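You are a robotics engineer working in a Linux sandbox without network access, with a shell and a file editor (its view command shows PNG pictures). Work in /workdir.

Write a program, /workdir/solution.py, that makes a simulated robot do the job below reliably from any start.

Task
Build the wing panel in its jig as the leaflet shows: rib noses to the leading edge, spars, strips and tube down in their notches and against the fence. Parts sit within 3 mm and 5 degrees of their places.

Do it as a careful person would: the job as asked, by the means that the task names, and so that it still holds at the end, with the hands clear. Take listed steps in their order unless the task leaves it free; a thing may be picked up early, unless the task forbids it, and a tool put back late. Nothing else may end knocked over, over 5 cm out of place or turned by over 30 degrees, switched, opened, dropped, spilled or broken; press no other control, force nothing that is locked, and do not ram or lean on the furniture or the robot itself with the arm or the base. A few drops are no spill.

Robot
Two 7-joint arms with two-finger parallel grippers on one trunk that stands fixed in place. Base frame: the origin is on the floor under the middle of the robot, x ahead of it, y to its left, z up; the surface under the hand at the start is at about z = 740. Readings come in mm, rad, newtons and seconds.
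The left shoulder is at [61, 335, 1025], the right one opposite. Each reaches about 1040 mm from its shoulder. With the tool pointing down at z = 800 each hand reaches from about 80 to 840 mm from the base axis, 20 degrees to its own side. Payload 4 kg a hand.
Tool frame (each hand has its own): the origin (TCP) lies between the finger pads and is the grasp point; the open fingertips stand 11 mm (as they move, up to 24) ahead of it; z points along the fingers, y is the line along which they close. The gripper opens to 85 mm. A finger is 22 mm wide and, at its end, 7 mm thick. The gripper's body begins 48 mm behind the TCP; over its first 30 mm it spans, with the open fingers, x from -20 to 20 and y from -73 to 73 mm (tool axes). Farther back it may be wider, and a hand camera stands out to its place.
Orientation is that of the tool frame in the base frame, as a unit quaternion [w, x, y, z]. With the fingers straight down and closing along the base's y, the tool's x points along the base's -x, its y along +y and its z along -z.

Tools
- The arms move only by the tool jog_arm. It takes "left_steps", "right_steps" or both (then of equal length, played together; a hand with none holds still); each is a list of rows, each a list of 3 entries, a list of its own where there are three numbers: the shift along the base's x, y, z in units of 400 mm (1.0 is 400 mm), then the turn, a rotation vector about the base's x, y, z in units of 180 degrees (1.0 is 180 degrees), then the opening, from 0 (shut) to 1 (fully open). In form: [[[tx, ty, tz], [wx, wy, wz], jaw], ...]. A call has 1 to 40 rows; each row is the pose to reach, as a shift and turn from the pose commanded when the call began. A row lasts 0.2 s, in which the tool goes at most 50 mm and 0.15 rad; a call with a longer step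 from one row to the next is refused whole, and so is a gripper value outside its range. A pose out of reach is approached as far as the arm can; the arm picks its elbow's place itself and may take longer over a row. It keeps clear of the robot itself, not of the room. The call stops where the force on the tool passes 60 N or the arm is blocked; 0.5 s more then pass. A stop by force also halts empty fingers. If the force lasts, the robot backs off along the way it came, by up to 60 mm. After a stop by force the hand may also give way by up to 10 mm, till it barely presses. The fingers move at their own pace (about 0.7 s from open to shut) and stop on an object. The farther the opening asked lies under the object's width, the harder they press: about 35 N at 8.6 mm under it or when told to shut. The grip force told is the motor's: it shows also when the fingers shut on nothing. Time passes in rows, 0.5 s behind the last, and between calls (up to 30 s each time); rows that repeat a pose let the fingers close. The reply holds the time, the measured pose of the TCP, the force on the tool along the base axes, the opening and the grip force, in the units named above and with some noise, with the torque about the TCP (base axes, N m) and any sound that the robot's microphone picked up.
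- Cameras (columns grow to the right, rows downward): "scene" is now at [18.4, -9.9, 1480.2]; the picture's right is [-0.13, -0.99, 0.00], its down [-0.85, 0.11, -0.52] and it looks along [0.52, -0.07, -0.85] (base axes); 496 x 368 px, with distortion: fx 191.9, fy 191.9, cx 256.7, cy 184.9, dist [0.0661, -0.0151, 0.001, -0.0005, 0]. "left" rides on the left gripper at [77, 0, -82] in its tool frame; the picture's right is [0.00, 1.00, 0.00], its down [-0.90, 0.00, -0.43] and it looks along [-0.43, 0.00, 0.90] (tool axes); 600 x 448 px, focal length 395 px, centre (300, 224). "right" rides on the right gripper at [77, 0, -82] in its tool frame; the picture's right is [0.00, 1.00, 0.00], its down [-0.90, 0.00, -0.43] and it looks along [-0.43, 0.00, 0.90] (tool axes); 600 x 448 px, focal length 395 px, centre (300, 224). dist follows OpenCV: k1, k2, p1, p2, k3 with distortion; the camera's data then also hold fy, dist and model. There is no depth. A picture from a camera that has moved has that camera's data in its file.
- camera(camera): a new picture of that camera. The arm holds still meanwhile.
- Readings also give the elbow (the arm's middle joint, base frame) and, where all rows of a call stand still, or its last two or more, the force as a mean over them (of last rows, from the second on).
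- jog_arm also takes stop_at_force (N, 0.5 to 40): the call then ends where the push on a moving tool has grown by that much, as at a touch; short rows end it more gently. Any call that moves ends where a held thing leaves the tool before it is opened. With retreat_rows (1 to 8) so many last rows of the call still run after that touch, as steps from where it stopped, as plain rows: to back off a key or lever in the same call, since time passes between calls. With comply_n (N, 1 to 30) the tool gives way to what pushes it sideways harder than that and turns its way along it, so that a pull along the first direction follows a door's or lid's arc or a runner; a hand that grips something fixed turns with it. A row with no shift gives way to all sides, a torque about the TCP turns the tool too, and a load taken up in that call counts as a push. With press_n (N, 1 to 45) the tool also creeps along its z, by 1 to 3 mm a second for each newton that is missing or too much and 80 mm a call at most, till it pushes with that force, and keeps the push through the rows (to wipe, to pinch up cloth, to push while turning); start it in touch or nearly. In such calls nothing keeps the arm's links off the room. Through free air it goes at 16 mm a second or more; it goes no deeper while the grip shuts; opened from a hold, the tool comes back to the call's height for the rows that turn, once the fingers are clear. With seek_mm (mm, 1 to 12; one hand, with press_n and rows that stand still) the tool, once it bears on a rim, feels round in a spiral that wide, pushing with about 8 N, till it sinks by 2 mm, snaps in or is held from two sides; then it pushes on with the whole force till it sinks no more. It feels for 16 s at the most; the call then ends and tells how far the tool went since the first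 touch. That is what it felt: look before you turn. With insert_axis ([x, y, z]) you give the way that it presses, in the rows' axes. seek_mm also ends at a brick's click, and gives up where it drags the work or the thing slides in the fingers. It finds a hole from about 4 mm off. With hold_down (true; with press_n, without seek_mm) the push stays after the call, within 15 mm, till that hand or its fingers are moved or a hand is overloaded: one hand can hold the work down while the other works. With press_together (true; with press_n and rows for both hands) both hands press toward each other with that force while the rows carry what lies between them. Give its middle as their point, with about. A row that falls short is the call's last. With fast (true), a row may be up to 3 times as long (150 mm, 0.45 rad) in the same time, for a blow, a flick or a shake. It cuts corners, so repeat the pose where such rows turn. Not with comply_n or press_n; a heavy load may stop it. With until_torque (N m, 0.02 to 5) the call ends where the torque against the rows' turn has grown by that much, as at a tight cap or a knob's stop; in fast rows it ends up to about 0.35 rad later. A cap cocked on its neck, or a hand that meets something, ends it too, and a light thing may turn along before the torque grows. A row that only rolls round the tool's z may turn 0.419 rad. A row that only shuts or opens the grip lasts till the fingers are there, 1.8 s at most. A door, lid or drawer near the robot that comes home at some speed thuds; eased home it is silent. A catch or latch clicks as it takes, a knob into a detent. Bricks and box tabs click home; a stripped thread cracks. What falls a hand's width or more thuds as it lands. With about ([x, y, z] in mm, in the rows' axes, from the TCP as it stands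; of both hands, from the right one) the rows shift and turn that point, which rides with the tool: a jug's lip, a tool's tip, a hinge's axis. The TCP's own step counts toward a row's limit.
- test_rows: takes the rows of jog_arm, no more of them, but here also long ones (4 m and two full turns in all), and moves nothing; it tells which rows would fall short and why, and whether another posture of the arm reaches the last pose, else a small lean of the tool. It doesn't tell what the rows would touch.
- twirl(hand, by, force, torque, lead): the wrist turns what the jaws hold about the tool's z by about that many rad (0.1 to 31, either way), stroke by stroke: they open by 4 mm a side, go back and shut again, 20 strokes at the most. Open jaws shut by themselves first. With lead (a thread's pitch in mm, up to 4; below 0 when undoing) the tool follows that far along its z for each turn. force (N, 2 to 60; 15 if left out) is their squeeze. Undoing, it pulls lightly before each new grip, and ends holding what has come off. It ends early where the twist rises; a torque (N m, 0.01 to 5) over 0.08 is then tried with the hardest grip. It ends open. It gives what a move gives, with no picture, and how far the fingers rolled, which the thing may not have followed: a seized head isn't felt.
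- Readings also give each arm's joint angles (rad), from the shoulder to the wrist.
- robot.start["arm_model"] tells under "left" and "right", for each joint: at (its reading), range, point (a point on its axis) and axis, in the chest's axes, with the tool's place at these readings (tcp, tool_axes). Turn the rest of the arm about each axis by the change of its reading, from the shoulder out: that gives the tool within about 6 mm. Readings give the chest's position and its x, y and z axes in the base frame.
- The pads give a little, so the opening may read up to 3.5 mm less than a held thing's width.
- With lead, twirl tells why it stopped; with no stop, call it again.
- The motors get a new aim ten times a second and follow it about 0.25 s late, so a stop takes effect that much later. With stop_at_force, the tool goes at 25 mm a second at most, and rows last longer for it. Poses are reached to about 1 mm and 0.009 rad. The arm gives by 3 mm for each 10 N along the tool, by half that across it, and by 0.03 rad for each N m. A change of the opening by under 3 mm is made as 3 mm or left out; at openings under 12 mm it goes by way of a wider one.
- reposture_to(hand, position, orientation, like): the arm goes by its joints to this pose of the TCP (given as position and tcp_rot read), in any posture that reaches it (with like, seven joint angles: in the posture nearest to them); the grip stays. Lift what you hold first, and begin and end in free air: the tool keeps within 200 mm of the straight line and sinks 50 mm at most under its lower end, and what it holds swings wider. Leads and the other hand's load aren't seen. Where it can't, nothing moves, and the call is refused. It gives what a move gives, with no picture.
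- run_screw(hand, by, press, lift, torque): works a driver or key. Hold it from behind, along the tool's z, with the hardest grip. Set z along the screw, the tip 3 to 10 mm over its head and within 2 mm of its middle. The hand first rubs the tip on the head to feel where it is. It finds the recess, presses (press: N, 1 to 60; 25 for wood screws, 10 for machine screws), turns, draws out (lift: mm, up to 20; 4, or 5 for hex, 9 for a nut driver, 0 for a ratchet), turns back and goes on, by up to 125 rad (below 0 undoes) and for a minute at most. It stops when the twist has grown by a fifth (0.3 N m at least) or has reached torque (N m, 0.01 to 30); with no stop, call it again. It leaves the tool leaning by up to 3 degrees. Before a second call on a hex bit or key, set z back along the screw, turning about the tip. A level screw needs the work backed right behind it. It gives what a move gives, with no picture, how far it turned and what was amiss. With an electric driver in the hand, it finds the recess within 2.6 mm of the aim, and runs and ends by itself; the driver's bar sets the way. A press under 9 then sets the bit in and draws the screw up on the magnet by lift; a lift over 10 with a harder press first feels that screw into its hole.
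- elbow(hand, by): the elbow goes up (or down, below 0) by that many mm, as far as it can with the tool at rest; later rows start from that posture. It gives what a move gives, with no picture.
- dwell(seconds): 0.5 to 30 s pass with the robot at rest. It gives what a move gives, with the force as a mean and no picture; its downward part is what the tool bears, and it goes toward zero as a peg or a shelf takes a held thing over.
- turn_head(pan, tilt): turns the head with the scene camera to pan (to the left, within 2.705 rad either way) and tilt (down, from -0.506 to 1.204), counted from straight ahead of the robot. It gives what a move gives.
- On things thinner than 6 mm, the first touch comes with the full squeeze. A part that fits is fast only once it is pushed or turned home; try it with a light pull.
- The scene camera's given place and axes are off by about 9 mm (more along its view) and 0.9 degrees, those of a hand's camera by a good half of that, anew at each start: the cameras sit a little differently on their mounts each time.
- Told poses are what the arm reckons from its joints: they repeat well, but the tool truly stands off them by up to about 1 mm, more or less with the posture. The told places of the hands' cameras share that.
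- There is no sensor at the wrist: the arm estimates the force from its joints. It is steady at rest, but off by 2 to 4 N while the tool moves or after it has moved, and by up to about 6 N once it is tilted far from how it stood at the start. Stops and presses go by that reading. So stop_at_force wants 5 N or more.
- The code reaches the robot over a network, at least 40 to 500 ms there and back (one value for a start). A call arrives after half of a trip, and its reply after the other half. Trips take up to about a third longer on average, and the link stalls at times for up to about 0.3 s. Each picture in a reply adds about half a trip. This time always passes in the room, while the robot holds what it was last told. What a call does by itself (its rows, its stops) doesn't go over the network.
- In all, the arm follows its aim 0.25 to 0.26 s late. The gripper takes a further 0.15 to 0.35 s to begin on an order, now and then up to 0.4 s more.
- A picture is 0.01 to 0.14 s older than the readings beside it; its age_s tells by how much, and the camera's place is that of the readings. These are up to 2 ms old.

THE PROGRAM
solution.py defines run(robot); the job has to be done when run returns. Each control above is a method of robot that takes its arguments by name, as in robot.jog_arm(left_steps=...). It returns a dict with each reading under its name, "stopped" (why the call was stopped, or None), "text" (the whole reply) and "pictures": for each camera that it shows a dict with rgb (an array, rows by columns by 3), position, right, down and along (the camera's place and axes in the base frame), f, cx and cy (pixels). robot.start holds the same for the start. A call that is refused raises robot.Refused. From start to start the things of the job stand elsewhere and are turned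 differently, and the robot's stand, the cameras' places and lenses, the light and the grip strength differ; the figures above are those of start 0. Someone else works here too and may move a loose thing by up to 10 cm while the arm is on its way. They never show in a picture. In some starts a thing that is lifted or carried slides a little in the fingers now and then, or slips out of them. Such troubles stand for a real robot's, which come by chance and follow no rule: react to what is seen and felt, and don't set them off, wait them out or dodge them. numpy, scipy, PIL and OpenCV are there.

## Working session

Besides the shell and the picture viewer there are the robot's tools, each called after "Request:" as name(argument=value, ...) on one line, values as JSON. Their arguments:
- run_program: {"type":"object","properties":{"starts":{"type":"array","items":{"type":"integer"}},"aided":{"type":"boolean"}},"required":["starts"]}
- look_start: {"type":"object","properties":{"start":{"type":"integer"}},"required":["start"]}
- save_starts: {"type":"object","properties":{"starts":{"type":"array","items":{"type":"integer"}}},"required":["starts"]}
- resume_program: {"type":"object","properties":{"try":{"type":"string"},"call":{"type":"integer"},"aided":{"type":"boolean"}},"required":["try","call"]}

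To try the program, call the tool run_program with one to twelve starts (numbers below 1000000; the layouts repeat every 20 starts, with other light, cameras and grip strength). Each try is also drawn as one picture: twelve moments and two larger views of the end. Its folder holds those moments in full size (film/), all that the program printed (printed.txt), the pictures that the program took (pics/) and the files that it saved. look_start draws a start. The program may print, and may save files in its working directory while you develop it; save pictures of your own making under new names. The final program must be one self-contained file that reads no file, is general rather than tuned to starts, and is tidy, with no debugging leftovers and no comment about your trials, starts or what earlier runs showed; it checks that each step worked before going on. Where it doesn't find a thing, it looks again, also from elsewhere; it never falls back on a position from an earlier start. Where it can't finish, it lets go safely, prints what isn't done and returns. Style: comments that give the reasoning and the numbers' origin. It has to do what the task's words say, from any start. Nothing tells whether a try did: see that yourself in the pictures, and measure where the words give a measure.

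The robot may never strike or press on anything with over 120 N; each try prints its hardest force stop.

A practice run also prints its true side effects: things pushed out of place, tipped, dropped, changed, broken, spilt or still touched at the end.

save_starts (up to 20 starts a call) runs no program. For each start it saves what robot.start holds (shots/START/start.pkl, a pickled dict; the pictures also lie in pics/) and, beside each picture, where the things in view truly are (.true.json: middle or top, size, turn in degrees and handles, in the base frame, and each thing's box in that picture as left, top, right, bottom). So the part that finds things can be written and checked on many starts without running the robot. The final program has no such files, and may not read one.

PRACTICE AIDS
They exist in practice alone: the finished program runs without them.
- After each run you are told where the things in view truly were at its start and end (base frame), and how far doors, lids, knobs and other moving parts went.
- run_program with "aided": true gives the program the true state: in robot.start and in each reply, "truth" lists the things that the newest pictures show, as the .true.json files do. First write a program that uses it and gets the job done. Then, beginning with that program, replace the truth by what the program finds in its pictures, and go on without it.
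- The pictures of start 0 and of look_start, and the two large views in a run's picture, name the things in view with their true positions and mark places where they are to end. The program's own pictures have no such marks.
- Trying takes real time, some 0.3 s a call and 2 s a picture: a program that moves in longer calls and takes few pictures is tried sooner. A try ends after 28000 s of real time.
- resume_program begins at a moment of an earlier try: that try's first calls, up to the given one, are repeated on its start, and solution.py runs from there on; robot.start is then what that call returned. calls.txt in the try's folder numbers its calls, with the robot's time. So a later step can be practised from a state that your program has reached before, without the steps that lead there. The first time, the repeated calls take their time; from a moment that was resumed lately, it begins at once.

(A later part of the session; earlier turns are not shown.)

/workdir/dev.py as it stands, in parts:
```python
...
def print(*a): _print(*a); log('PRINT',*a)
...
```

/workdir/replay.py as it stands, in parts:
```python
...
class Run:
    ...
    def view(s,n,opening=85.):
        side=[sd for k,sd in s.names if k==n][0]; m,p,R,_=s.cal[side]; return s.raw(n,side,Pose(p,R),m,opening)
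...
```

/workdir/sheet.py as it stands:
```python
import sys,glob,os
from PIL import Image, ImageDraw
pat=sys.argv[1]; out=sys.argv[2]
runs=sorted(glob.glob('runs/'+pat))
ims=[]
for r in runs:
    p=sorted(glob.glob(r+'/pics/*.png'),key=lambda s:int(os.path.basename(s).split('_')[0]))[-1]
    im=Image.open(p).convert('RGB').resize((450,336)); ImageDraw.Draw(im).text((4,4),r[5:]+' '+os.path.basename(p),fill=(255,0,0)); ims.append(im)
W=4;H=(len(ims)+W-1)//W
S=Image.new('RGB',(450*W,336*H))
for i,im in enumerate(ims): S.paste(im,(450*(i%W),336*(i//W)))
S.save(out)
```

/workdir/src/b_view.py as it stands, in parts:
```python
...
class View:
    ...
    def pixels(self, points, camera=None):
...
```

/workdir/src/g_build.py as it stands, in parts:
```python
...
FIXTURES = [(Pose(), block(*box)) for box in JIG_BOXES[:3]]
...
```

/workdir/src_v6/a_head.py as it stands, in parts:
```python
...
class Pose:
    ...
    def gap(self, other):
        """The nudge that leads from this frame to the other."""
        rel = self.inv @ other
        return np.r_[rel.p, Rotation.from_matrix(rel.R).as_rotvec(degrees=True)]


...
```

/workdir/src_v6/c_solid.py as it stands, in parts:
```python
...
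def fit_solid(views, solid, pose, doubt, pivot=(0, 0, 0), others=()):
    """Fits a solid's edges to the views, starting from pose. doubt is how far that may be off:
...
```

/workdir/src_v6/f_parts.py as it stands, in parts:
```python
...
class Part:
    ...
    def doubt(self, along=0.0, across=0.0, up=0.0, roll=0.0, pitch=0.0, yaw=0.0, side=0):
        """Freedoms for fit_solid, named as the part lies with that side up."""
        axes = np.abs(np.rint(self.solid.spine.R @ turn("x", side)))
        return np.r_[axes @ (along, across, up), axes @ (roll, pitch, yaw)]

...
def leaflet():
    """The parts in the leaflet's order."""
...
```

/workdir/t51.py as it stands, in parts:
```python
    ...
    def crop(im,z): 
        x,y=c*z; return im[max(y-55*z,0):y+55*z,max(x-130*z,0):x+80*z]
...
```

Request:
run_program(starts=[212,213,214,215,216,217,218,219,220,221,222,223])

```text
start 212: the program ran to its end; ended at 1305 s after 662 calls; force stops 0; side effects: none; picture: runs/033_start212/film.png
truly, at the start (base frame, mm): plywood rib middle [490.0, -419.0, 769.0], turned -105.0 degrees; plywood rib middle [526.0, -285.0, 769.0], turned -105.0 degrees; plywood rib middle [508.0, -352.0, 769.0], turned -105.0 degrees; balsa rib middle [532.0, -263.0, 769.0], turned -105.0 degrees; balsa rib middle [520.0, -308.0, 769.0], turned -105.0 degrees; balsa rib middle [514.0, -330.0, 769.0], turned -105.0 degrees; balsa rib middle [502.0, -374.0, 769.0], turned -105.0 degrees; balsa rib middle [496.0, -396.0, 769.0], turned -105.0 degrees; balsa rib middle [484.0, -441.0, 769.0], turned -105.0 degrees; trailing edge middle [440.0, 459.0, 756.0], turned 5.0 degrees; leading edge middle [443.0, 417.0, 759.0], turned 5.0 degrees; carbon strip middle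 [445.0, 385.0, 755.0], turned 5.0 degrees; spruce spar middle [448.0, 356.0, 756.0], turned 5.0 degrees; carbon strip middle [450.0, 328.0, 755.0], turned 5.0 degrees; spruce spar middle [452.0, 299.0, 756.0], turned 5.0 degrees; brass joiner tube middle [309.0, 139.0, 744.0], turned 35.0 degrees
truly, at the end (base frame, mm): plywood rib middle [506.0, 165.0, 775.0], turned -90.0 degrees; plywood rib middle [506.0, 205.0, 775.0], turned -90.0 degrees; plywood rib middle [506.0, 125.0, 775.0], turned -90.0 degrees; balsa rib middle [506.0, 85.0, 775.0], turned -90.0 degrees; balsa rib middle [506.0, 45.0, 775.0], turned -90.0 degrees; balsa rib middle [506.0, 5.0, 775.0], turned -90.0 degrees; balsa rib middle [506.0, -35.0, 775.0], turned -90.0 degrees; balsa rib middle [506.0, -75.0, 775.0], turned -90.0 degrees; balsa rib middle [506.0, -115.0, 775.0], turned -90.0 degrees; trailing edge middle [418.0, 46.0, 766.0], turned -90.0 degrees; leading edge middle [588.0, 46.0, 769.0], turned -90.0 degrees; carbon strip middle [468.0, 46.0, 778.0], turned -90.0 degrees; spruce spar middle [533.0, 46.0, 785.0], turned -90.0 degrees; carbon strip middle [561.0, 46.0, 782.0], turned -90.0 degrees; spruce spar middle [533.0, 46.0, 766.0], turned -90.0 degrees; brass joiner tube middle [505.0, 161.0, 779.0], turned -90.0 degrees

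start 213: the program ran to its end; ended at 1321 s after 681 calls; force stops 0; side effects: none; picture: runs/033_start213/film.png
truly, at the start (base frame, mm): plywood rib middle [673.0, -363.0, 769.0], turned -86.0 degrees; plywood rib middle [663.0, -226.0, 769.0], turned -86.0 degrees; plywood rib middle [668.0, -295.0, 769.0], turned -86.0 degrees; balsa rib middle [661.0, -203.0, 769.0], turned -86.0 degrees; balsa rib middle [664.0, -249.0, 769.0], turned -86.0 degrees; balsa rib middle [666.0, -272.0, 769.0], turned -86.0 degrees; balsa rib middle [669.0, -317.0, 769.0], turned -86.0 degrees; balsa rib middle [671.0, -340.0, 769.0], turned -86.0 degrees; balsa rib middle [674.0, -386.0, 769.0], turned -86.0 degrees; trailing edge middle [570.0, 437.0, 756.0], turned 5.0 degrees; leading edge middle [573.0, 395.0, 759.0], turned 5.0 degrees; carbon strip middle [576.0, 363.0, 755.0], turned 5.0 degrees; spruce spar middle [578.0, 334.0, 756.0], turned 5.0 degrees; carbon strip middle [581.0, 305.0, 755.0], turned 5.0 degrees; spruce spar middle [583.0, 277.0, 756.0], turned 5.0 degrees; brass joiner tube middle [417.0, 107.0, 744.0], turned -25.0 degrees
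truly, at the end (base frame, mm): plywood rib middle [606.0, 165.0, 775.0], turned -90.0 degrees; plywood rib middle [606.0, 205.0, 775.0], turned -90.0 degrees; plywood rib middle [606.0, 125.0, 775.0], turned -90.0 degrees; balsa rib middle [606.0, 85.0, 775.0], turned -90.0 degrees; balsa rib middle [606.0, 45.0, 775.0], turned -90.0 degrees; balsa rib middle [606.0, -35.0, 775.0], turned -90.0 degrees; balsa rib middle [606.0, -115.0, 775.0], turned -90.0 degrees; balsa rib middle [606.0, 5.0, 775.0], turned -90.0 degrees; balsa rib middle [606.0, -75.0, 775.0], turned -90.0 degrees; trailing edge middle [518.0, 46.0, 766.0], turned -90.0 degrees; leading edge middle [688.0, 46.0, 769.0], turned -90.0 degrees; carbon strip middle [568.0, 46.0, 778.0], turned -90.0 degrees; spruce spar middle [633.0, 46.0, 785.0], turned -90.0 degrees; carbon strip middle [661.0, 46.0, 782.0], turned -90.0 degrees; spruce spar middle [633.0, 46.0, 766.0], turned -90.0 degrees; brass joiner tube middle [605.0, 161.0, 779.0], turned -90.0 degrees

start 214: the program ran to its end; ended at 1547 s after 753 calls; force stops 0; side effects: none; picture: runs/033_start214/film.png
truly, at the start (base frame, mm): plywood rib middle [508.0, -550.0, 769.0], turned -91.0 degrees; plywood rib middle [511.0, -412.0, 769.0], turned -91.0 degrees; plywood rib middle [509.0, -481.0, 769.0], turned -91.0 degrees; balsa rib middle [511.0, -389.0, 769.0], turned -91.0 degrees; balsa rib middle [510.0, -435.0, 769.0], turned -91.0 degrees; balsa rib middle [510.0, -458.0, 769.0], turned -91.0 degrees; balsa rib middle [509.0, -504.0, 769.0], turned -91.0 degrees; balsa rib middle [508.0, -527.0, 769.0], turned -91.0 degrees; balsa rib middle [507.0, -573.0, 769.0], turned -91.0 degrees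; trailing edge middle [454.0, 312.0, 756.0], turned 6.0 degrees; leading edge middle [458.0, 271.0, 759.0], turned 6.0 degrees; carbon strip middle [462.0, 239.0, 755.0], turned 6.0 degrees; spruce spar middle [465.0, 210.0, 756.0], turned 6.0 degrees; carbon strip middle [468.0, 181.0, 755.0], turned 6.0 degrees; spruce spar middle [471.0, 152.0, 756.0], turned 6.0 degrees; brass joiner tube middle [278.0, -14.0, 744.0], turned -98.0 degrees
truly, at the end (base frame, mm): plywood rib middle [506.0, 15.0, 775.0], turned -90.0 degrees; plywood rib middle [507.0, 55.0, 775.0], turned -90.0 degrees; plywood rib middle [506.0, -25.0, 775.0], turned -90.0 degrees; balsa rib middle [506.0, -105.0, 775.0], turned -90.0 degrees; balsa rib middle [506.0, -145.0, 775.0], turned -90.0 degrees; balsa rib middle [505.0, -185.0, 775.0], turned -90.0 degrees; balsa rib middle [506.0, -65.0, 775.0], turned -90.0 degrees; balsa rib middle [505.0, -225.0, 775.0], turned -90.0 degrees; balsa rib middle [505.0, -265.0, 775.0], turned -90.0 degrees; trailing edge middle [418.0, -104.0, 766.0], turned -90.0 degrees; leading edge middle [588.0, -104.0, 769.0], turned -90.0 degrees; carbon strip middle [468.0, -104.0, 778.0], turned 90.0 degrees; spruce spar middle [533.0, -104.0, 785.0], turned -90.0 degrees; carbon strip middle [561.0, -104.0, 782.0], turned -90.0 degrees; spruce spar middle [533.0, -104.0, 766.0], turned -90.0 degrees; brass joiner tube middle [505.0, 11.0, 779.0], turned -90.0 degrees
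rib 4: it slipped out of the fingers
rear strip: it slipped out of the fingers

start 215: the program ran to its end; ended at 1348 s after 672 calls; force stops 0; side effects: none; picture: runs/033_start215/film.png
truly, at the start (base frame, mm): plywood rib middle [664.0, -453.0, 769.0], turned -98.0 degrees; plywood rib middle [683.0, -317.0, 769.0], turned -98.0 degrees; plywood rib middle [674.0, -385.0, 769.0], turned -98.0 degrees; balsa rib middle [686.0, -294.0, 769.0], turned -98.0 degrees; balsa rib middle [680.0, -340.0, 769.0], turned -98.0 degrees; balsa rib middle [677.0, -362.0, 769.0], turned -98.0 degrees; balsa rib middle [671.0, -408.0, 769.0], turned -98.0 degrees; balsa rib middle [668.0, -431.0, 769.0], turned -98.0 degrees; balsa rib middle [661.0, -476.0, 769.0], turned -98.0 degrees; trailing edge middle [693.0, 402.0, 756.0], turned 12.0 degrees; leading edge middle [702.0, 361.0, 759.0], turned 12.0 degrees; carbon strip middle [709.0, 329.0, 755.0], turned 12.0 degrees; spruce spar middle [715.0, 301.0, 756.0], turned 12.0 degrees; carbon strip middle [721.0, 273.0, 755.0], turned 12.0 degrees; spruce spar middle [726.0, 244.0, 756.0], turned 12.0 degrees; brass joiner tube middle [476.0, 113.0, 744.0], turned 131.0 degrees
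truly, at the end (base frame, mm): plywood rib middle [656.0, 115.0, 775.0], turned -90.0 degrees; plywood rib middle [656.0, 155.0, 775.0], turned -90.0 degrees; plywood rib middle [656.0, 75.0, 775.0], turned -90.0 degrees; balsa rib middle [656.0, 35.0, 775.0], turned -90.0 degrees; balsa rib middle [656.0, -5.0, 775.0], turned -90.0 degrees; balsa rib middle [656.0, -45.0, 775.0], turned -90.0 degrees; balsa rib middle [656.0, -85.0, 775.0], turned -90.0 degrees; balsa rib middle [656.0, -125.0, 775.0], turned -90.0 degrees; balsa rib middle [655.0, -165.0, 775.0], turned -90.0 degrees; trailing edge middle [568.0, -4.0, 766.0], turned -90.0 degrees; leading edge middle [738.0, -4.0, 769.0], turned -90.0 degrees; carbon strip middle [618.0, -4.0, 778.0], turned -90.0 degrees; spruce spar middle [682.0, -4.0, 785.0], turned -90.0 degrees; carbon strip middle [711.0, -4.0, 782.0], turned -90.0 degrees; spruce spar middle [683.0, -4.0, 766.0], turned -90.0 degrees; brass joiner tube middle [655.0, 111.0, 779.0], turned 90.0 degrees

start 216: the program ran to its end; ended at 1384 s after 726 calls; force stops 0; side effects: none; picture: runs/033_start216/film.png
truly, at the start (base frame, mm): plywood rib middle [642.0, -462.0, 769.0], turned -91.0 degrees; plywood rib middle [645.0, -324.0, 769.0], turned -91.0 degrees; plywood rib middle [643.0, -393.0, 769.0], turned -91.0 degrees; balsa rib middle [645.0, -301.0, 769.0], turned -91.0 degrees; balsa rib middle [644.0, -347.0, 769.0], turned -91.0 degrees; balsa rib middle [644.0, -370.0, 769.0], turned -91.0 degrees; balsa rib middle [643.0, -416.0, 769.0], turned -91.0 degrees; balsa rib middle [642.0, -439.0, 769.0], turned -91.0 degrees; balsa rib middle [642.0, -485.0, 769.0], turned -91.0 degrees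; trailing edge middle [631.0, 427.0, 756.0], turned -3.0 degrees; leading edge middle [629.0, 385.0, 759.0], turned -3.0 degrees; carbon strip middle [627.0, 353.0, 755.0], turned -3.0 degrees; spruce spar middle [625.0, 324.0, 756.0], turned -3.0 degrees; carbon strip middle [624.0, 295.0, 755.0], turned -3.0 degrees; spruce spar middle [622.0, 266.0, 756.0], turned -3.0 degrees; brass joiner tube middle [478.0, 187.0, 744.0], turned -91.0 degrees
truly, at the end (base frame, mm): plywood rib middle [656.0, 115.0, 775.0], turned -90.0 degrees; plywood rib middle [656.0, 155.0, 775.0], turned -90.0 degrees; plywood rib middle [656.0, 75.0, 775.0], turned -90.0 degrees; balsa rib middle [656.0, 35.0, 775.0], turned -90.0 degrees; balsa rib middle [656.0, -125.0, 775.0], turned -90.0 degrees; balsa rib middle [656.0, -165.0, 775.0], turned -90.0 degrees; balsa rib middle [656.0, -5.0, 775.0], turned -90.0 degrees; balsa rib middle [656.0, -45.0, 775.0], turned -90.0 degrees; balsa rib middle [656.0, -85.0, 775.0], turned -90.0 degrees; trailing edge middle [568.0, -4.0, 766.0], turned -90.0 degrees; leading edge middle [738.0, -4.0, 769.0], turned -90.0 degrees; carbon strip middle [618.0, -4.0, 778.0], turned -90.0 degrees; spruce spar middle [683.0, -4.0, 785.0], turned -90.0 degrees; carbon strip middle [711.0, -4.0, 782.0], turned -90.0 degrees; spruce spar middle [683.0, -4.0, 766.0], turned -90.0 degrees; brass joiner tube middle [656.0, 111.0, 779.0], turned -90.0 degrees
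wing tip: it does not go into its place

start 217: the program ran to its end; ended at 1282 s after 657 calls; force stops 0; side effects: none; picture: runs/033_start217/film.png
truly, at the start (base frame, mm): plywood rib middle [627.0, -377.0, 769.0], turned -85.0 degrees; plywood rib middle [614.0, -240.0, 769.0], turned -85.0 degrees; plywood rib middle [620.0, -308.0, 769.0], turned -85.0 degrees; balsa rib middle [612.0, -217.0, 769.0], turned -85.0 degrees; balsa rib middle [616.0, -263.0, 769.0], turned -85.0 degrees; balsa rib middle [618.0, -286.0, 769.0], turned -85.0 degrees; balsa rib middle [623.0, -331.0, 769.0], turned -85.0 degrees; balsa rib middle [625.0, -354.0, 769.0], turned -85.0 degrees; balsa rib middle [629.0, -400.0, 769.0], turned -85.0 degrees; trailing edge middle [512.0, 427.0, 756.0], turned 1.0 degrees; leading edge middle [513.0, 385.0, 759.0], turned 1.0 degrees; carbon strip middle [514.0, 353.0, 755.0], turned 1.0 degrees; spruce spar middle [515.0, 324.0, 756.0], turned 1.0 degrees; carbon strip middle [516.0, 295.0, 755.0], turned 1.0 degrees; spruce spar middle [516.0, 266.0, 756.0], turned 1.0 degrees; brass joiner tube middle [366.0, 89.0, 744.0], turned 44.0 degrees
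truly, at the end (base frame, mm): plywood rib middle [556.0, 165.0, 775.0], turned -90.0 degrees; plywood rib middle [556.0, 205.0, 775.0], turned -90.0 degrees; plywood rib middle [556.0, 125.0, 775.0], turned -90.0 degrees; balsa rib middle [556.0, 85.0, 775.0], turned -90.0 degrees; balsa rib middle [557.0, -115.0, 775.0], turned -90.0 degrees; balsa rib middle [556.0, 45.0, 775.0], turned -90.0 degrees; balsa rib middle [556.0, 5.0, 775.0], turned -90.0 degrees; balsa rib middle [556.0, -35.0, 775.0], turned -90.0 degrees; balsa rib middle [556.0, -75.0, 775.0], turned -90.0 degrees; trailing edge middle [468.0, 46.0, 766.0], turned -90.0 degrees; leading edge middle [638.0, 46.0, 769.0], turned -90.0 degrees; carbon strip middle [518.0, 46.0, 778.0], turned -90.0 degrees; spruce spar middle [583.0, 46.0, 785.0], turned -90.0 degrees; carbon strip middle [611.0, 46.0, 782.0], turned -90.0 degrees; spruce spar middle [583.0, 45.0, 766.0], turned -90.0 degrees; brass joiner tube middle [555.0, 161.0, 779.0], turned -90.0 degrees

start 218: the program ran to its end; ended at 1280 s after 651 calls; force stops 0; side effects: none; picture: runs/033_start218/film.png
truly, at the start (base frame, mm): plywood rib middle [658.0, -380.0, 769.0], turned -104.0 degrees; plywood rib middle [691.0, -246.0, 769.0], turned -104.0 degrees; plywood rib middle [674.0, -313.0, 769.0], turned -104.0 degrees; balsa rib middle [696.0, -224.0, 769.0], turned -104.0 degrees; balsa rib middle [685.0, -269.0, 769.0], turned -104.0 degrees; balsa rib middle [680.0, -291.0, 769.0], turned -104.0 degrees; balsa rib middle [669.0, -335.0, 769.0], turned -104.0 degrees; balsa rib middle [663.0, -358.0, 769.0], turned -104.0 degrees; balsa rib middle [652.0, -402.0, 769.0], turned -104.0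 degrees; trailing edge middle [698.0, 436.0, 756.0], turned -5.0 degrees; leading edge middle [695.0, 394.0, 759.0], turned -5.0 degrees; carbon strip middle [692.0, 362.0, 755.0], turned -5.0 degrees; spruce spar middle [690.0, 334.0, 756.0], turned -5.0 degrees; carbon strip middle [687.0, 305.0, 755.0], turned -5.0 degrees; spruce spar middle [684.0, 276.0, 756.0], turned -5.0 degrees; brass joiner tube middle [468.0, 94.0, 744.0], turned -111.0 degrees
truly, at the end (base frame, mm): plywood rib middle [656.0, 125.0, 775.0], turned -90.0 degrees; plywood rib middle [656.0, 205.0, 775.0], turned -90.0 degrees; plywood rib middle [656.0, 165.0, 775.0], turned -90.0 degrees; balsa rib middle [656.0, 85.0, 775.0], turned -90.0 degrees; balsa rib middle [656.0, 45.0, 775.0], turned -90.0 degrees; balsa rib middle [656.0, 5.0, 775.0], turned -90.0 degrees; balsa rib middle [656.0, -35.0, 775.0], turned -90.0 degrees; balsa rib middle [656.0, -75.0, 775.0], turned -90.0 degrees; balsa rib middle [656.0, -115.0, 775.0], turned -90.0 degrees; trailing edge middle [568.0, 46.0, 766.0], turned -90.0 degrees; leading edge middle [738.0, 46.0, 769.0], turned -90.0 degrees; carbon strip middle [618.0, 46.0, 778.0], turned -90.0 degrees; spruce spar middle [683.0, 46.0, 785.0], turned -90.0 degrees; carbon strip middle [711.0, 46.0, 782.0], turned -90.0 degrees; spruce spar middle [683.0, 46.0, 766.0], turned -90.0 degrees; brass joiner tube middle [655.0, 161.0, 779.0], turned 90.0 degrees

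start 219: the program ran to its end; ended at 1343 s after 653 calls; force stops 0; side effects: none; picture: runs/033_start219/film.png
truly, at the start (base frame, mm): plywood rib middle [594.0, -464.0, 769.0], turned -80.0 degrees; plywood rib middle [570.0, -329.0, 769.0], turned -80.0 degrees; plywood rib middle [582.0, -397.0, 769.0], turned -80.0 degrees; balsa rib middle [565.0, -306.0, 769.0], turned -80.0 degrees; balsa rib middle [574.0, -351.0, 769.0], turned -80.0 degrees; balsa rib middle [578.0, -374.0, 769.0], turned -80.0 degrees; balsa rib middle [586.0, -419.0, 769.0], turned -80.0 degrees; balsa rib middle [590.0, -442.0, 769.0], turned -80.0 degrees; balsa rib middle [598.0, -487.0, 769.0], turned -80.0 degrees; trailing edge middle [614.0, 347.0, 756.0], turned -13.0 degrees; leading edge middle [605.0, 306.0, 759.0], turned -13.0 degrees; carbon strip middle [598.0, 275.0, 755.0], turned -13.0 degrees; spruce spar middle [591.0, 247.0, 756.0], turned -13.0 degrees; carbon strip middle [585.0, 219.0, 755.0], turned -13.0 degrees; spruce spar middle [579.0, 190.0, 756.0], turned -13.0 degrees; brass joiner tube middle [465.0, 30.0, 744.0], turned -77.0 degrees
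truly, at the end (base frame, mm): plywood rib middle [656.0, 25.0, 775.0], turned -90.0 degrees; plywood rib middle [656.0, 105.0, 775.0], turned -90.0 degrees; plywood rib middle [656.0, 65.0, 775.0], turned -90.0 degrees; balsa rib middle [657.0, -15.0, 775.0], turned -90.0 degrees; balsa rib middle [656.0, -55.0, 775.0], turned -90.0 degrees; balsa rib middle [656.0, -95.0, 775.0], turned -90.0 degrees; balsa rib middle [656.0, -134.0, 775.0], turned -90.0 degrees; balsa rib middle [657.0, -215.0, 775.0], turned -90.0 degrees; balsa rib middle [656.0, -175.0, 775.0], turned -90.0 degrees; trailing edge middle [568.0, -54.0, 766.0], turned -90.0 degrees; leading edge middle [738.0, -54.0, 769.0], turned -90.0 degrees; carbon strip middle [618.0, -54.0, 778.0], turned -90.0 degrees; spruce spar middle [683.0, -54.0, 785.0], turned -90.0 degrees; carbon strip middle [711.0, -54.0, 782.0], turned -90.0 degrees; spruce spar middle [683.0, -54.0, 766.0], turned -90.0 degrees; brass joiner tube middle [655.0, 61.0, 779.0], turned -90.0 degrees

start 220: the program ran to its end; ended at 1496 s after 706 calls; force stops 0; side effects: none; picture: runs/033_start220/film.png
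truly, at the start (base frame, mm): plywood rib middle [519.0, -417.0, 769.0], turned -99.0 degrees; plywood rib middle [540.0, -281.0, 769.0], turned -99.0 degrees; plywood rib middle [529.0, -349.0, 769.0], turned -99.0 degrees; balsa rib middle [543.0, -258.0, 769.0], turned -99.0 degrees; balsa rib middle [536.0, -304.0, 769.0], turned -99.0 degrees; balsa rib middle [533.0, -326.0, 769.0], turned -99.0 degrees; balsa rib middle [526.0, -372.0, 769.0], turned -99.0 degrees; balsa rib middle [522.0, -395.0, 769.0], turned -99.0 degrees; balsa rib middle [515.0, -440.0, 769.0], turned -99.0 degrees; trailing edge middle [566.0, 375.0, 756.0], turned 0.0 degrees; leading edge middle [566.0, 333.0, 759.0], turned 0.0 degrees; carbon strip middle [566.0, 301.0, 755.0], turned 0.0 degrees; spruce spar middle [566.0, 272.0, 756.0], turned 0.0 degrees; carbon strip middle [566.0, 243.0, 755.0], turned 0.0 degrees; spruce spar middle [566.0, 214.0, 756.0], turned 0.0 degrees; brass joiner tube middle [318.0, 36.0, 744.0], turned 82.0 degrees
truly, at the end (base frame, mm): plywood rib middle [506.0, 75.0, 775.0], turned -90.0 degrees; plywood rib middle [506.0, 155.0, 775.0], turned -90.0 degrees; plywood rib middle [506.0, 115.0, 775.0], turned -90.0 degrees; balsa rib middle [506.0, 35.0, 775.0], turned -90.0 degrees; balsa rib middle [506.0, -5.0, 775.0], turned -90.0 degrees; balsa rib middle [506.0, -45.0, 775.0], turned -90.0 degrees; balsa rib middle [506.0, -85.0, 775.0], turned -90.0 degrees; balsa rib middle [506.0, -125.0, 775.0], turned -90.0 degrees; balsa rib middle [506.0, -165.0, 775.0], turned -90.0 degrees; trailing edge middle [418.0, -4.0, 766.0], turned -90.0 degrees; leading edge middle [588.0, -4.0, 769.0], turned -90.0 degrees; carbon strip middle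 [468.0, -4.0, 778.0], turned -90.0 degrees; spruce spar middle [533.0, -4.0, 785.0], turned -90.0 degrees; carbon strip middle [561.0, -4.0, 782.0], turned -90.0 degrees; spruce spar middle [533.0, -4.0, 766.0], turned -90.0 degrees; brass joiner tube middle [505.0, 111.0, 779.0], turned 90.0 degrees
rib 9: it slipped out of the fingers

start 221: the program ran to its end; ended at 1461 s after 684 calls; force stops 0; side effects: none; picture: runs/033_start221/film.png
truly, at the start (base frame, mm): plywood rib middle [381.0, -456.0, 769.0], turned -92.0 degrees; plywood rib middle [385.0, -318.0, 769.0], turned -92.0 degrees; plywood rib middle [383.0, -387.0, 769.0], turned -92.0 degrees; balsa rib middle [386.0, -295.0, 769.0], turned -92.0 degrees; balsa rib middle [384.0, -341.0, 769.0], turned -92.0 degrees; balsa rib middle [384.0, -364.0, 769.0], turned -92.0 degrees; balsa rib middle [382.0, -410.0, 769.0], turned -92.0 degrees; balsa rib middle [381.0, -433.0, 769.0], turned -92.0 degrees; balsa rib middle [380.0, -479.0, 769.0], turned -92.0 degrees; trailing edge middle [447.0, 368.0, 756.0], turned -5.0 degrees; leading edge middle [443.0, 326.0, 759.0], turned -5.0 degrees; carbon strip middle [441.0, 294.0, 755.0], turned -5.0 degrees; spruce spar middle [438.0, 266.0, 756.0], turned -5.0 degrees; carbon strip middle [436.0, 237.0, 755.0], turned -5.0 degrees; spruce spar middle [433.0, 208.0, 756.0], turned -5.0 degrees; brass joiner tube middle [318.0, 89.0, 744.0], turned 133.0 degrees
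truly, at the end (base frame, mm): plywood rib middle [507.0, 25.0, 775.0], turned -90.0 degrees; plywood rib middle [507.0, 105.0, 775.0], turned -90.0 degrees; plywood rib middle [507.0, 65.0, 775.0], turned -90.0 degrees; balsa rib middle [507.0, -15.0, 775.0], turned -90.0 degrees; balsa rib middle [506.0, -95.0, 775.0], turned -90.0 degrees; balsa rib middle [506.0, -55.0, 775.0], turned -90.0 degrees; balsa rib middle [506.0, -135.0, 775.0], turned -90.0 degrees; balsa rib middle [506.0, -215.0, 775.0], turned -90.0 degrees; balsa rib middle [506.0, -175.0, 775.0], turned -90.0 degrees; trailing edge middle [418.0, -54.0, 766.0], turned -90.0 degrees; leading edge middle [589.0, -54.0, 769.0], turned -90.0 degrees; carbon strip middle [468.0, -54.0, 778.0], turned -90.0 degrees; spruce spar middle [533.0, -54.0, 766.0], turned -90.0 degrees; carbon strip middle [561.0, -54.0, 782.0], turned -90.0 degrees; spruce spar middle [533.0, -54.0, 785.0], turned -90.0 degrees; brass joiner tube middle [506.0, 61.0, 779.0], turned 90.0 degrees
wing tip: the fingers shut to 32.0 mm, not 27.4
top spar: it is held too near a rib's station

start 222: the program ran to its end; ended at 1348 s after 669 calls; force stops 0; side effects: none; picture: runs/033_start222/film.png
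truly, at the start (base frame, mm): plywood rib middle [543.0, -302.0, 769.0], turned -90.0 degrees; plywood rib middle [542.0, -164.0, 769.0], turned -90.0 degrees; plywood rib middle [542.0, -233.0, 769.0], turned -90.0 degrees; balsa rib middle [542.0, -141.0, 769.0], turned -90.0 degrees; balsa rib middle [542.0, -187.0, 769.0], turned -90.0 degrees; balsa rib middle [542.0, -210.0, 769.0], turned -90.0 degrees; balsa rib middle [542.0, -256.0, 769.0], turned -90.0 degrees; balsa rib middle [543.0, -279.0, 769.0], turned -90.0 degrees; balsa rib middle [543.0, -325.0, 769.0], turned -90.0 degrees; trailing edge middle [593.0, 482.0, 756.0], turned -2.0 degrees; leading edge middle [565.0, 432.0, 759.0], turned 178.0 degrees; carbon strip middle [590.0, 408.0, 755.0], turned -2.0 degrees; spruce spar middle [589.0, 379.0, 756.0], turned -2.0 degrees; carbon strip middle [587.0, 350.0, 755.0], turned -2.0 degrees; spruce spar middle [586.0, 321.0, 756.0], turned -2.0 degrees; brass joiner tube middle [408.0, 120.0, 744.0], turned -113.0 degrees
truly, at the end (base frame, mm): plywood rib middle [606.0, 175.0, 775.0], turned -90.0 degrees; plywood rib middle [606.0, 255.0, 775.0], turned -90.0 degrees; plywood rib middle [606.0, 215.0, 775.0], turned -90.0 degrees; balsa rib middle [607.0, 136.0, 775.0], turned -90.0 degrees; balsa rib middle [607.0, 95.0, 775.0], turned -90.0 degrees; balsa rib middle [607.0, 55.0, 775.0], turned -90.0 degrees; balsa rib middle [607.0, 15.0, 775.0], turned -90.0 degrees; balsa rib middle [607.0, -65.0, 775.0], turned -90.0 degrees; balsa rib middle [607.0, -25.0, 775.0], turned -90.0 degrees; trailing edge middle [518.0, 96.0, 766.0], turned -90.0 degrees; leading edge middle [689.0, 96.0, 769.0], turned -90.0 degrees; carbon strip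 middle [568.0, 96.0, 778.0], turned -90.0 degrees; spruce spar middle [633.0, 96.0, 785.0], turned -90.0 degrees; carbon strip middle [662.0, 96.0, 782.0], turned -90.0 degrees; spruce spar middle [633.0, 96.0, 766.0], turned -90.0 degrees; brass joiner tube middle [605.0, 211.0, 779.0], turned 90.0 degrees

start 223: the program ran to its end; ended at 1354 s after 652 calls; force stops 0; side effects: none; picture: runs/033_start223/film.png
truly, at the start (base frame, mm): plywood rib middle [502.0, -543.0, 769.0], turned -106.0 degrees; plywood rib middle [540.0, -410.0, 769.0], turned -106.0 degrees; plywood rib middle [521.0, -476.0, 769.0], turned -106.0 degrees; balsa rib middle [546.0, -388.0, 769.0], turned -106.0 degrees; balsa rib middle [533.0, -432.0, 769.0], turned -106.0 degrees; balsa rib middle [527.0, -454.0, 769.0], turned -106.0 degrees; balsa rib middle [515.0, -499.0, 769.0], turned -106.0 degrees; balsa rib middle [509.0, -521.0, 769.0], turned -106.0 degrees; balsa rib middle [496.0, -565.0, 769.0], turned -106.0 degrees; trailing edge middle [501.0, 308.0, 756.0], turned 2.0 degrees; leading edge middle [502.0, 266.0, 759.0], turned 2.0 degrees; carbon strip middle [503.0, 234.0, 755.0], turned 2.0 degrees; spruce spar middle [504.0, 205.0, 756.0], turned 2.0 degrees; carbon strip middle [505.0, 177.0, 755.0], turned 2.0 degrees; spruce spar middle [506.0, 148.0, 756.0], turned 2.0 degrees; brass joiner tube middle [355.0, 67.0, 744.0], turned -66.0 degrees
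truly, at the end (base frame, mm): plywood rib middle [556.0, 15.0, 775.0], turned -90.0 degrees; plywood rib middle [556.0, 55.0, 775.0], turned -90.0 degrees; plywood rib middle [556.0, -25.0, 775.0], turned -90.0 degrees; balsa rib middle [556.0, -65.0, 775.0], turned -90.0 degrees; balsa rib middle [556.0, -105.0, 775.0], turned -90.0 degrees; balsa rib middle [556.0, -145.0, 775.0], turned -90.0 degrees; balsa rib middle [557.0, -185.0, 775.0], turned -90.0 degrees; balsa rib middle [556.0, -225.0, 775.0], turned -90.0 degrees; balsa rib middle [556.0, -265.0, 775.0], turned -90.0 degrees; trailing edge middle [468.0, -104.0, 766.0], turned -90.0 degrees; leading edge middle [638.0, -104.0, 769.0], turned -90.0 degrees; carbon strip middle [518.0, -104.0, 778.0], turned -90.0 degrees; spruce spar middle [583.0, -104.0, 785.0], turned -90.0 degrees; carbon strip middle [611.0, -104.0, 782.0], turned -90.0 degrees; spruce spar middle [583.0, -104.0, 766.0], turned -90.0 degrees; brass joiner tube middle [556.0, 11.0, 779.0], turned -90.0 degrees
```

```bash
cd /workdir && python sheet.py '033*' sheet033.png && for r in runs/033*; do echo "$r: $(cat $r/printed.txt | tr '\n' '|')"; done; ls runs/033_start216 runs/033_start216/film
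```

```text
runs/033_start212: 
runs/033_start213: 
runs/033_start214: rib 4: it slipped out of the fingers|rear strip: it slipped out of the fingers|
runs/033_start215: 
runs/033_start216: wing tip: it does not go into its place|
runs/033_start217: 
runs/033_start218: 
runs/033_start219: 
runs/033_start220: rib 9: it slipped out of the fingers|
runs/033_start221: wing tip: the fingers shut to 32.0 mm, not 27.4|top spar: it is held too near a rib's station|
runs/033_start222: 
runs/033_start223: 
runs/033_start216:
calls.txt
film
film.png
pics
printed.txt
solution.py

runs/033_start216/film:
00_0s.png
01_42s.png
02_97s.png
03_149s.png
04_219s.png
05_311s.png
06_485s.png
07_677s.png
08_842s.png
09_985s.png
10_1220s.png
11_1384s.png
```

View /workdir/sheet033.png

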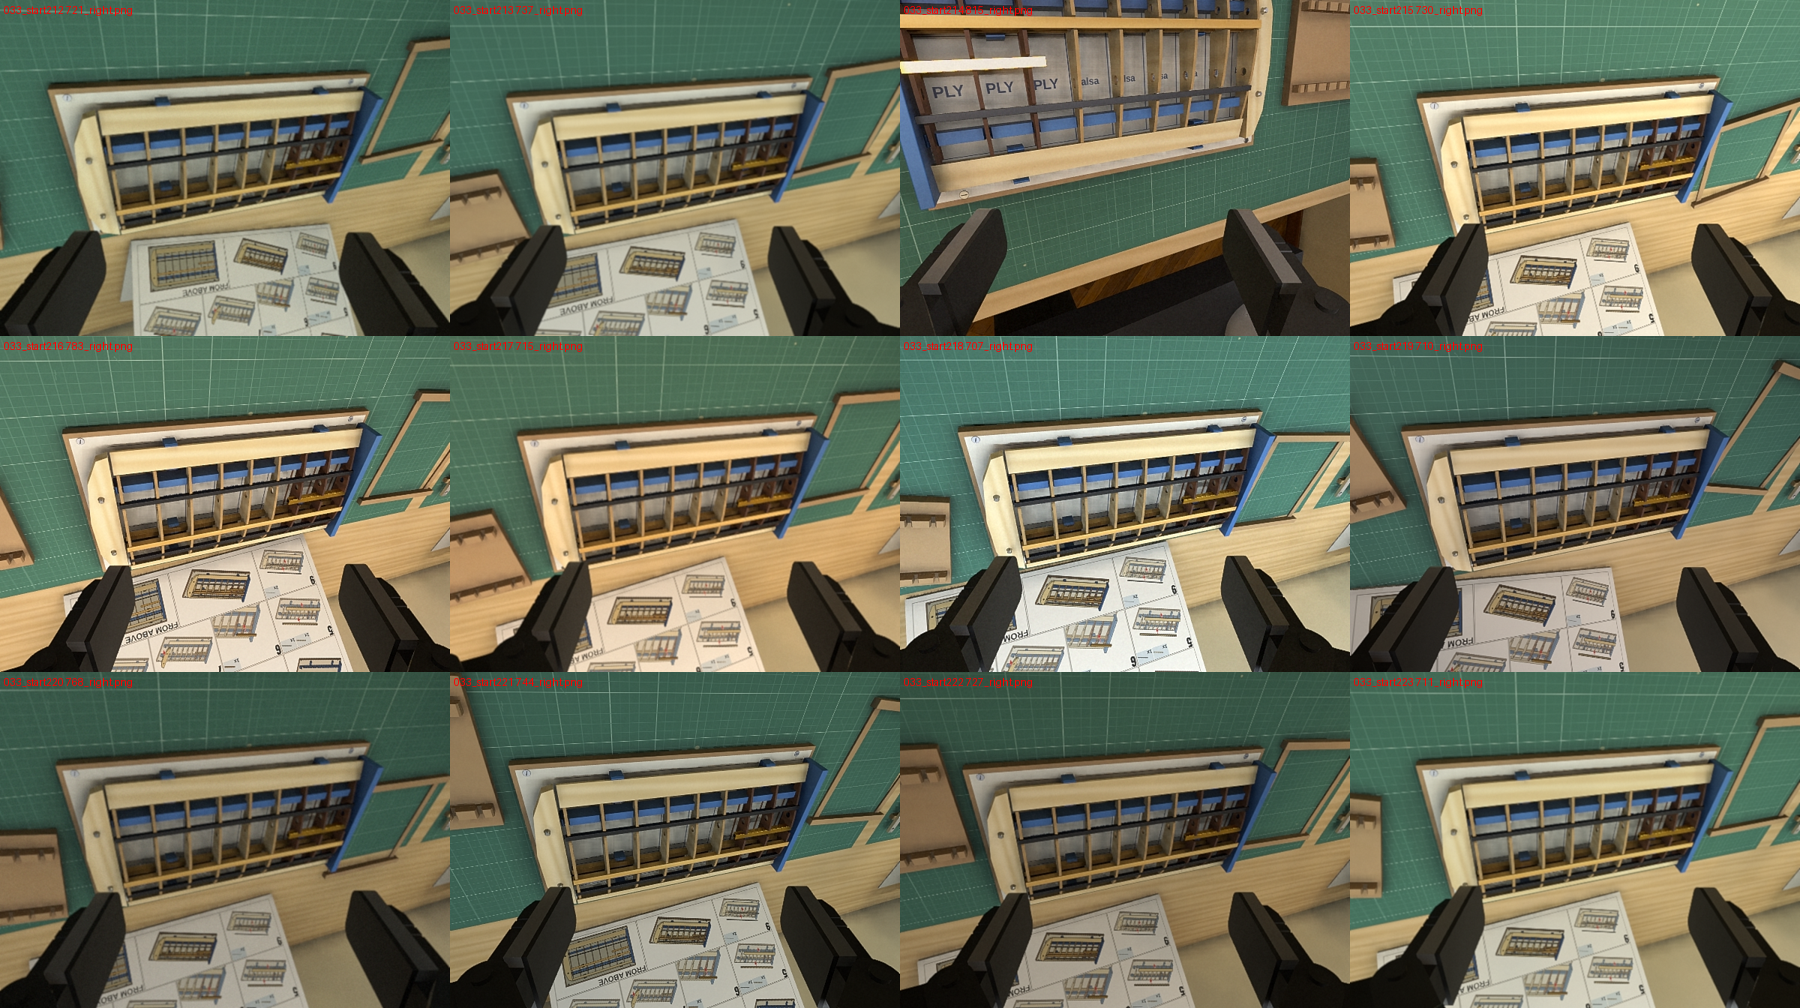

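View /workdir/runs/033_start216/film.png

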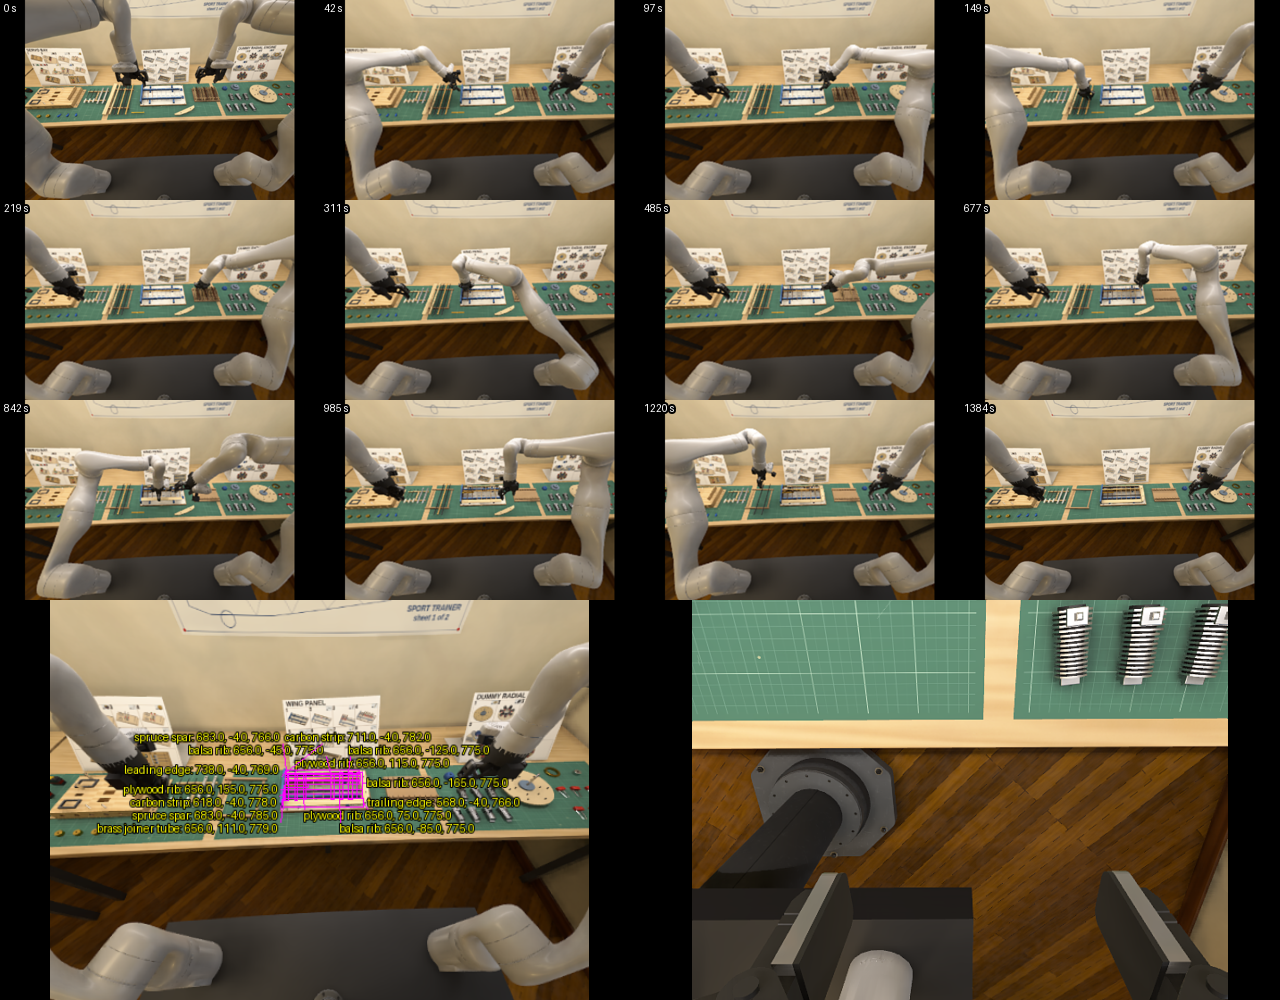

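```bash
cd /workdir && cat replay.py; cat sheet2.py; sed -n 1,3p runs/033_start216/calls.txt | cut -c1-300
```

```text
"""Offline views of a run that has no data.pkl."""
import glob,os,json,pickle,numpy as np
from PIL import Image
import solution as S
from solution import *
np.set_printoptions(precision=2,suppress=True,linewidth=200)
class Run:
    def __init__(s,run):
        s.dir=f'/workdir/runs/{run}/pics'; s.names={}
        for p in glob.glob(s.dir+'/*.png'):
            n,side=os.path.basename(p)[:-4].split('_'); s.names[int(n),side]=p
        f=f'/tmp/cal_{run}.pkl'
        if os.path.exists(f): c=pickle.load(open(f,'rb'))
        else:
            sc=sorted(n for n,side in s.names if side=='scene')[1]
            jig,_=spot_jig(View(s.pic(sc,'scene')),(550,0,TABLE_GUESS+BOARD),(350,550)); c={}
            for side in('left','right'):
                ns=sorted(n for n,sd in s.names if sd==side and n>0)
                views=[s.raw(n,side,jig,np.zeros(6)) for n in ns[:4]]
                m,j,e=calibrate(views); J=jig@j; c[side]=(m,J.p,J.R,ns[4:7]); print(side,m,J.p,e)
            pickle.dump(c,open(f,'wb'))
        s.cal=c; s.gains={}
    def pic(s,n,side):
        p=s.names[n,side]; d=json.load(open(p[:-4]+'.json')); d['rgb']=np.array(Image.open(p).convert('RGB')); return d
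    def raw(s,n,side,jig,mount,opening=85.):
        d=s.pic(n,side); v=View(d,jig,None,opening,mount,white_balance(d['rgb'],np.full(3,1/230))); v.tool=v.told@CAMERA.inv; v.n=n; return v
    def view(s,n,opening=85.):
        side=[sd for k,sd in s.names if k==n][0]; m,p,R,_=s.cal[side]; return s.raw(n,side,Pose(p,R),m,opening)
    def before(s,side): return [s.view(n) for n in s.cal[side][3]]
def show(P): return np.round([*P.p,*Rotation.from_matrix(P.R).as_euler('ZYX',degrees=True)]).astype(int).tolist()
import sys,glob,os
from PIL import Image, ImageDraw
run=sys.argv[1]; out=sys.argv[2]; a,b=int(sys.argv[3]),int(sys.argv[4]); step=int(sys.argv[5]) if len(sys.argv)>5 else 1
W=int(sys.argv[6]) if len(sys.argv)>6 else 5
P=sorted(glob.glob(f'runs/{run}/pics/*.png'),key=lambda s:int(os.path.basename(s).split('_')[0]))
P=[p for p in P if a<=int(os.path.basename(p).split('_')[0])<=b][::step]
w=1800//W;h=w*448//600
S=Image.new('RGB',(w*W,h*((len(P)+W-1)//W)))
for i,p in enumerate(P):
    im=Image.open(p).convert('RGB').resize((w,h)); ImageDraw.Draw(im).text((4,4),os.path.basename(p),fill=(255,0,0)); S.paste(im,(w*(i%W),h*(i//W)))
S.save(out); print(len(P))
1 9.2 s reposture_to
2 18.5 s reposture_to
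3 18.6 s camera
```

```bash
cd /workdir && cat > tipcheck.py <<'E'
import sys,glob,os,io,contextlib
from multiprocessing import Pool
from replay import *
def one(run):
    with contextlib.redirect_stdout(io.StringIO()): r=Run(run)
    parts=leaflet(); tip=[p for p in parts if p.kind=='tip'][0]
    ns=sorted(n for n,s in r.names if s!='scene'); v=r.view(ns[-1])
    others=FIXTURES+[(p.place,p.solid) for p in parts if p is not tip]
    # the last rib and the edges, whose true places are known, tell the view's own error
    pose,clear=fit_solid([v],tip.solid,tip.place,tip.doubt(4,4,0,0,0,3),others=others)
    pose2,clear2=fit_solid([v],tip.solid,tip.place,tip.doubt(3,0,8,5,3,0),others=others)
    uv=v.pixels(tip.place((0,0,6))); x,y=int(uv[0]),int(uv[1])
    im=Image.fromarray(v.rgb.astype(np.uint8)).crop((x-55,y-115,x+55,y+115)).resize((297,621),Image.BICUBIC)
    return run,np.round(tip.place.gap(pose),1),np.round(clear,2),np.round(tip.place.gap(pose2),1),np.round(clear2,2),im
runs=[os.path.basename(p) for p in sorted(glob.glob('runs/'+sys.argv[1]))]
out=Pool(6).map(one,runs)
S_=Image.new('RGB',(297*6,621*2))
for i,o in enumerate(out):
    print(*o[:5]); S_.paste(o[5],(297*(i%6),621*(i//6)))
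S_.save(sys.argv[2])
E
python tipcheck.py '033*' tips033.png
```

```text
033_start212 [-1.7  0.2  0.   0.   0.  -0. ] [0.62 0.57] [-2.  -0.   0.2 -1.7  0.4  0. ] [0.69 0.64]
033_start213 [ 0.6 -0.8  0.   0.   0.   0.1] [0.63 0.58] [-2.6 -0.1  3.4  0.5  0.7  0. ] [0.58 0.5 ]
033_start214 [-0.2  0.   0.   0.   0.   0.6] [0.85 0.83] [-0.2 -0.  -0.   0.8  0.4 -0. ] [0.88 0.83]
033_start215 [0.3 1.2 0.  0.  0.  0.1] [0.81 0.58] [ 3.  -0.2 -2.6 -6.  -0.9  0. ] [0.71 0.59]
033_start216 [-1.   0.6  0.   0.   0.  -0.3] [0.71 0.61] [ 3.5 -0.2 -4.9 -2.7 -0.9  0.1] [0.79 0.53]
033_start217 [ 0.2  0.9  0.   0.   0.  -0.1] [0.81 0.61] [ 0.1  0.   0.2 -5.2  0.1 -0. ] [0.7 0.5]
033_start218 [-0.5 -0.3  0.   0.   0.  -0.3] [0.67 0.7 ] [ 1.5  0.  -2.1  1.  -0.6  0. ] [0.63 0.64]
033_start219 [0.9 0.4 0.  0.  0.  0.1] [0.64 0.63] [ 1.9 -0.1 -1.4 -1.3 -0.2  0. ] [0.68 0.67]
033_start220 [ 0.7 -0.5  0.   0.   0.  -0.2] [0.7 0.6] [-0.9  0.   3.6 -0.4 -0.7 -0. ] [0.63 0.52]
033_start221 [ 0.6 -0.5  0.   0.   0.   0.1] [0.67 0.52] [ 0.7 -0.  -0.9  2.   0.2  0. ] [0.57 0.57]
033_start222 [ 0.1  0.   0.   0.   0.  -0. ] [0.75 0.67] [ 0.7 -0.  -0.6 -0.5 -0.4  0. ] [0.79 0.67]
033_start223 [ 0.3 -0.5  0.   0.   0.  -0.4] [0.78 0.47] [ 1.  -0.   3.   0.1 -2.5  0. ] [0.66 0.56]
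```

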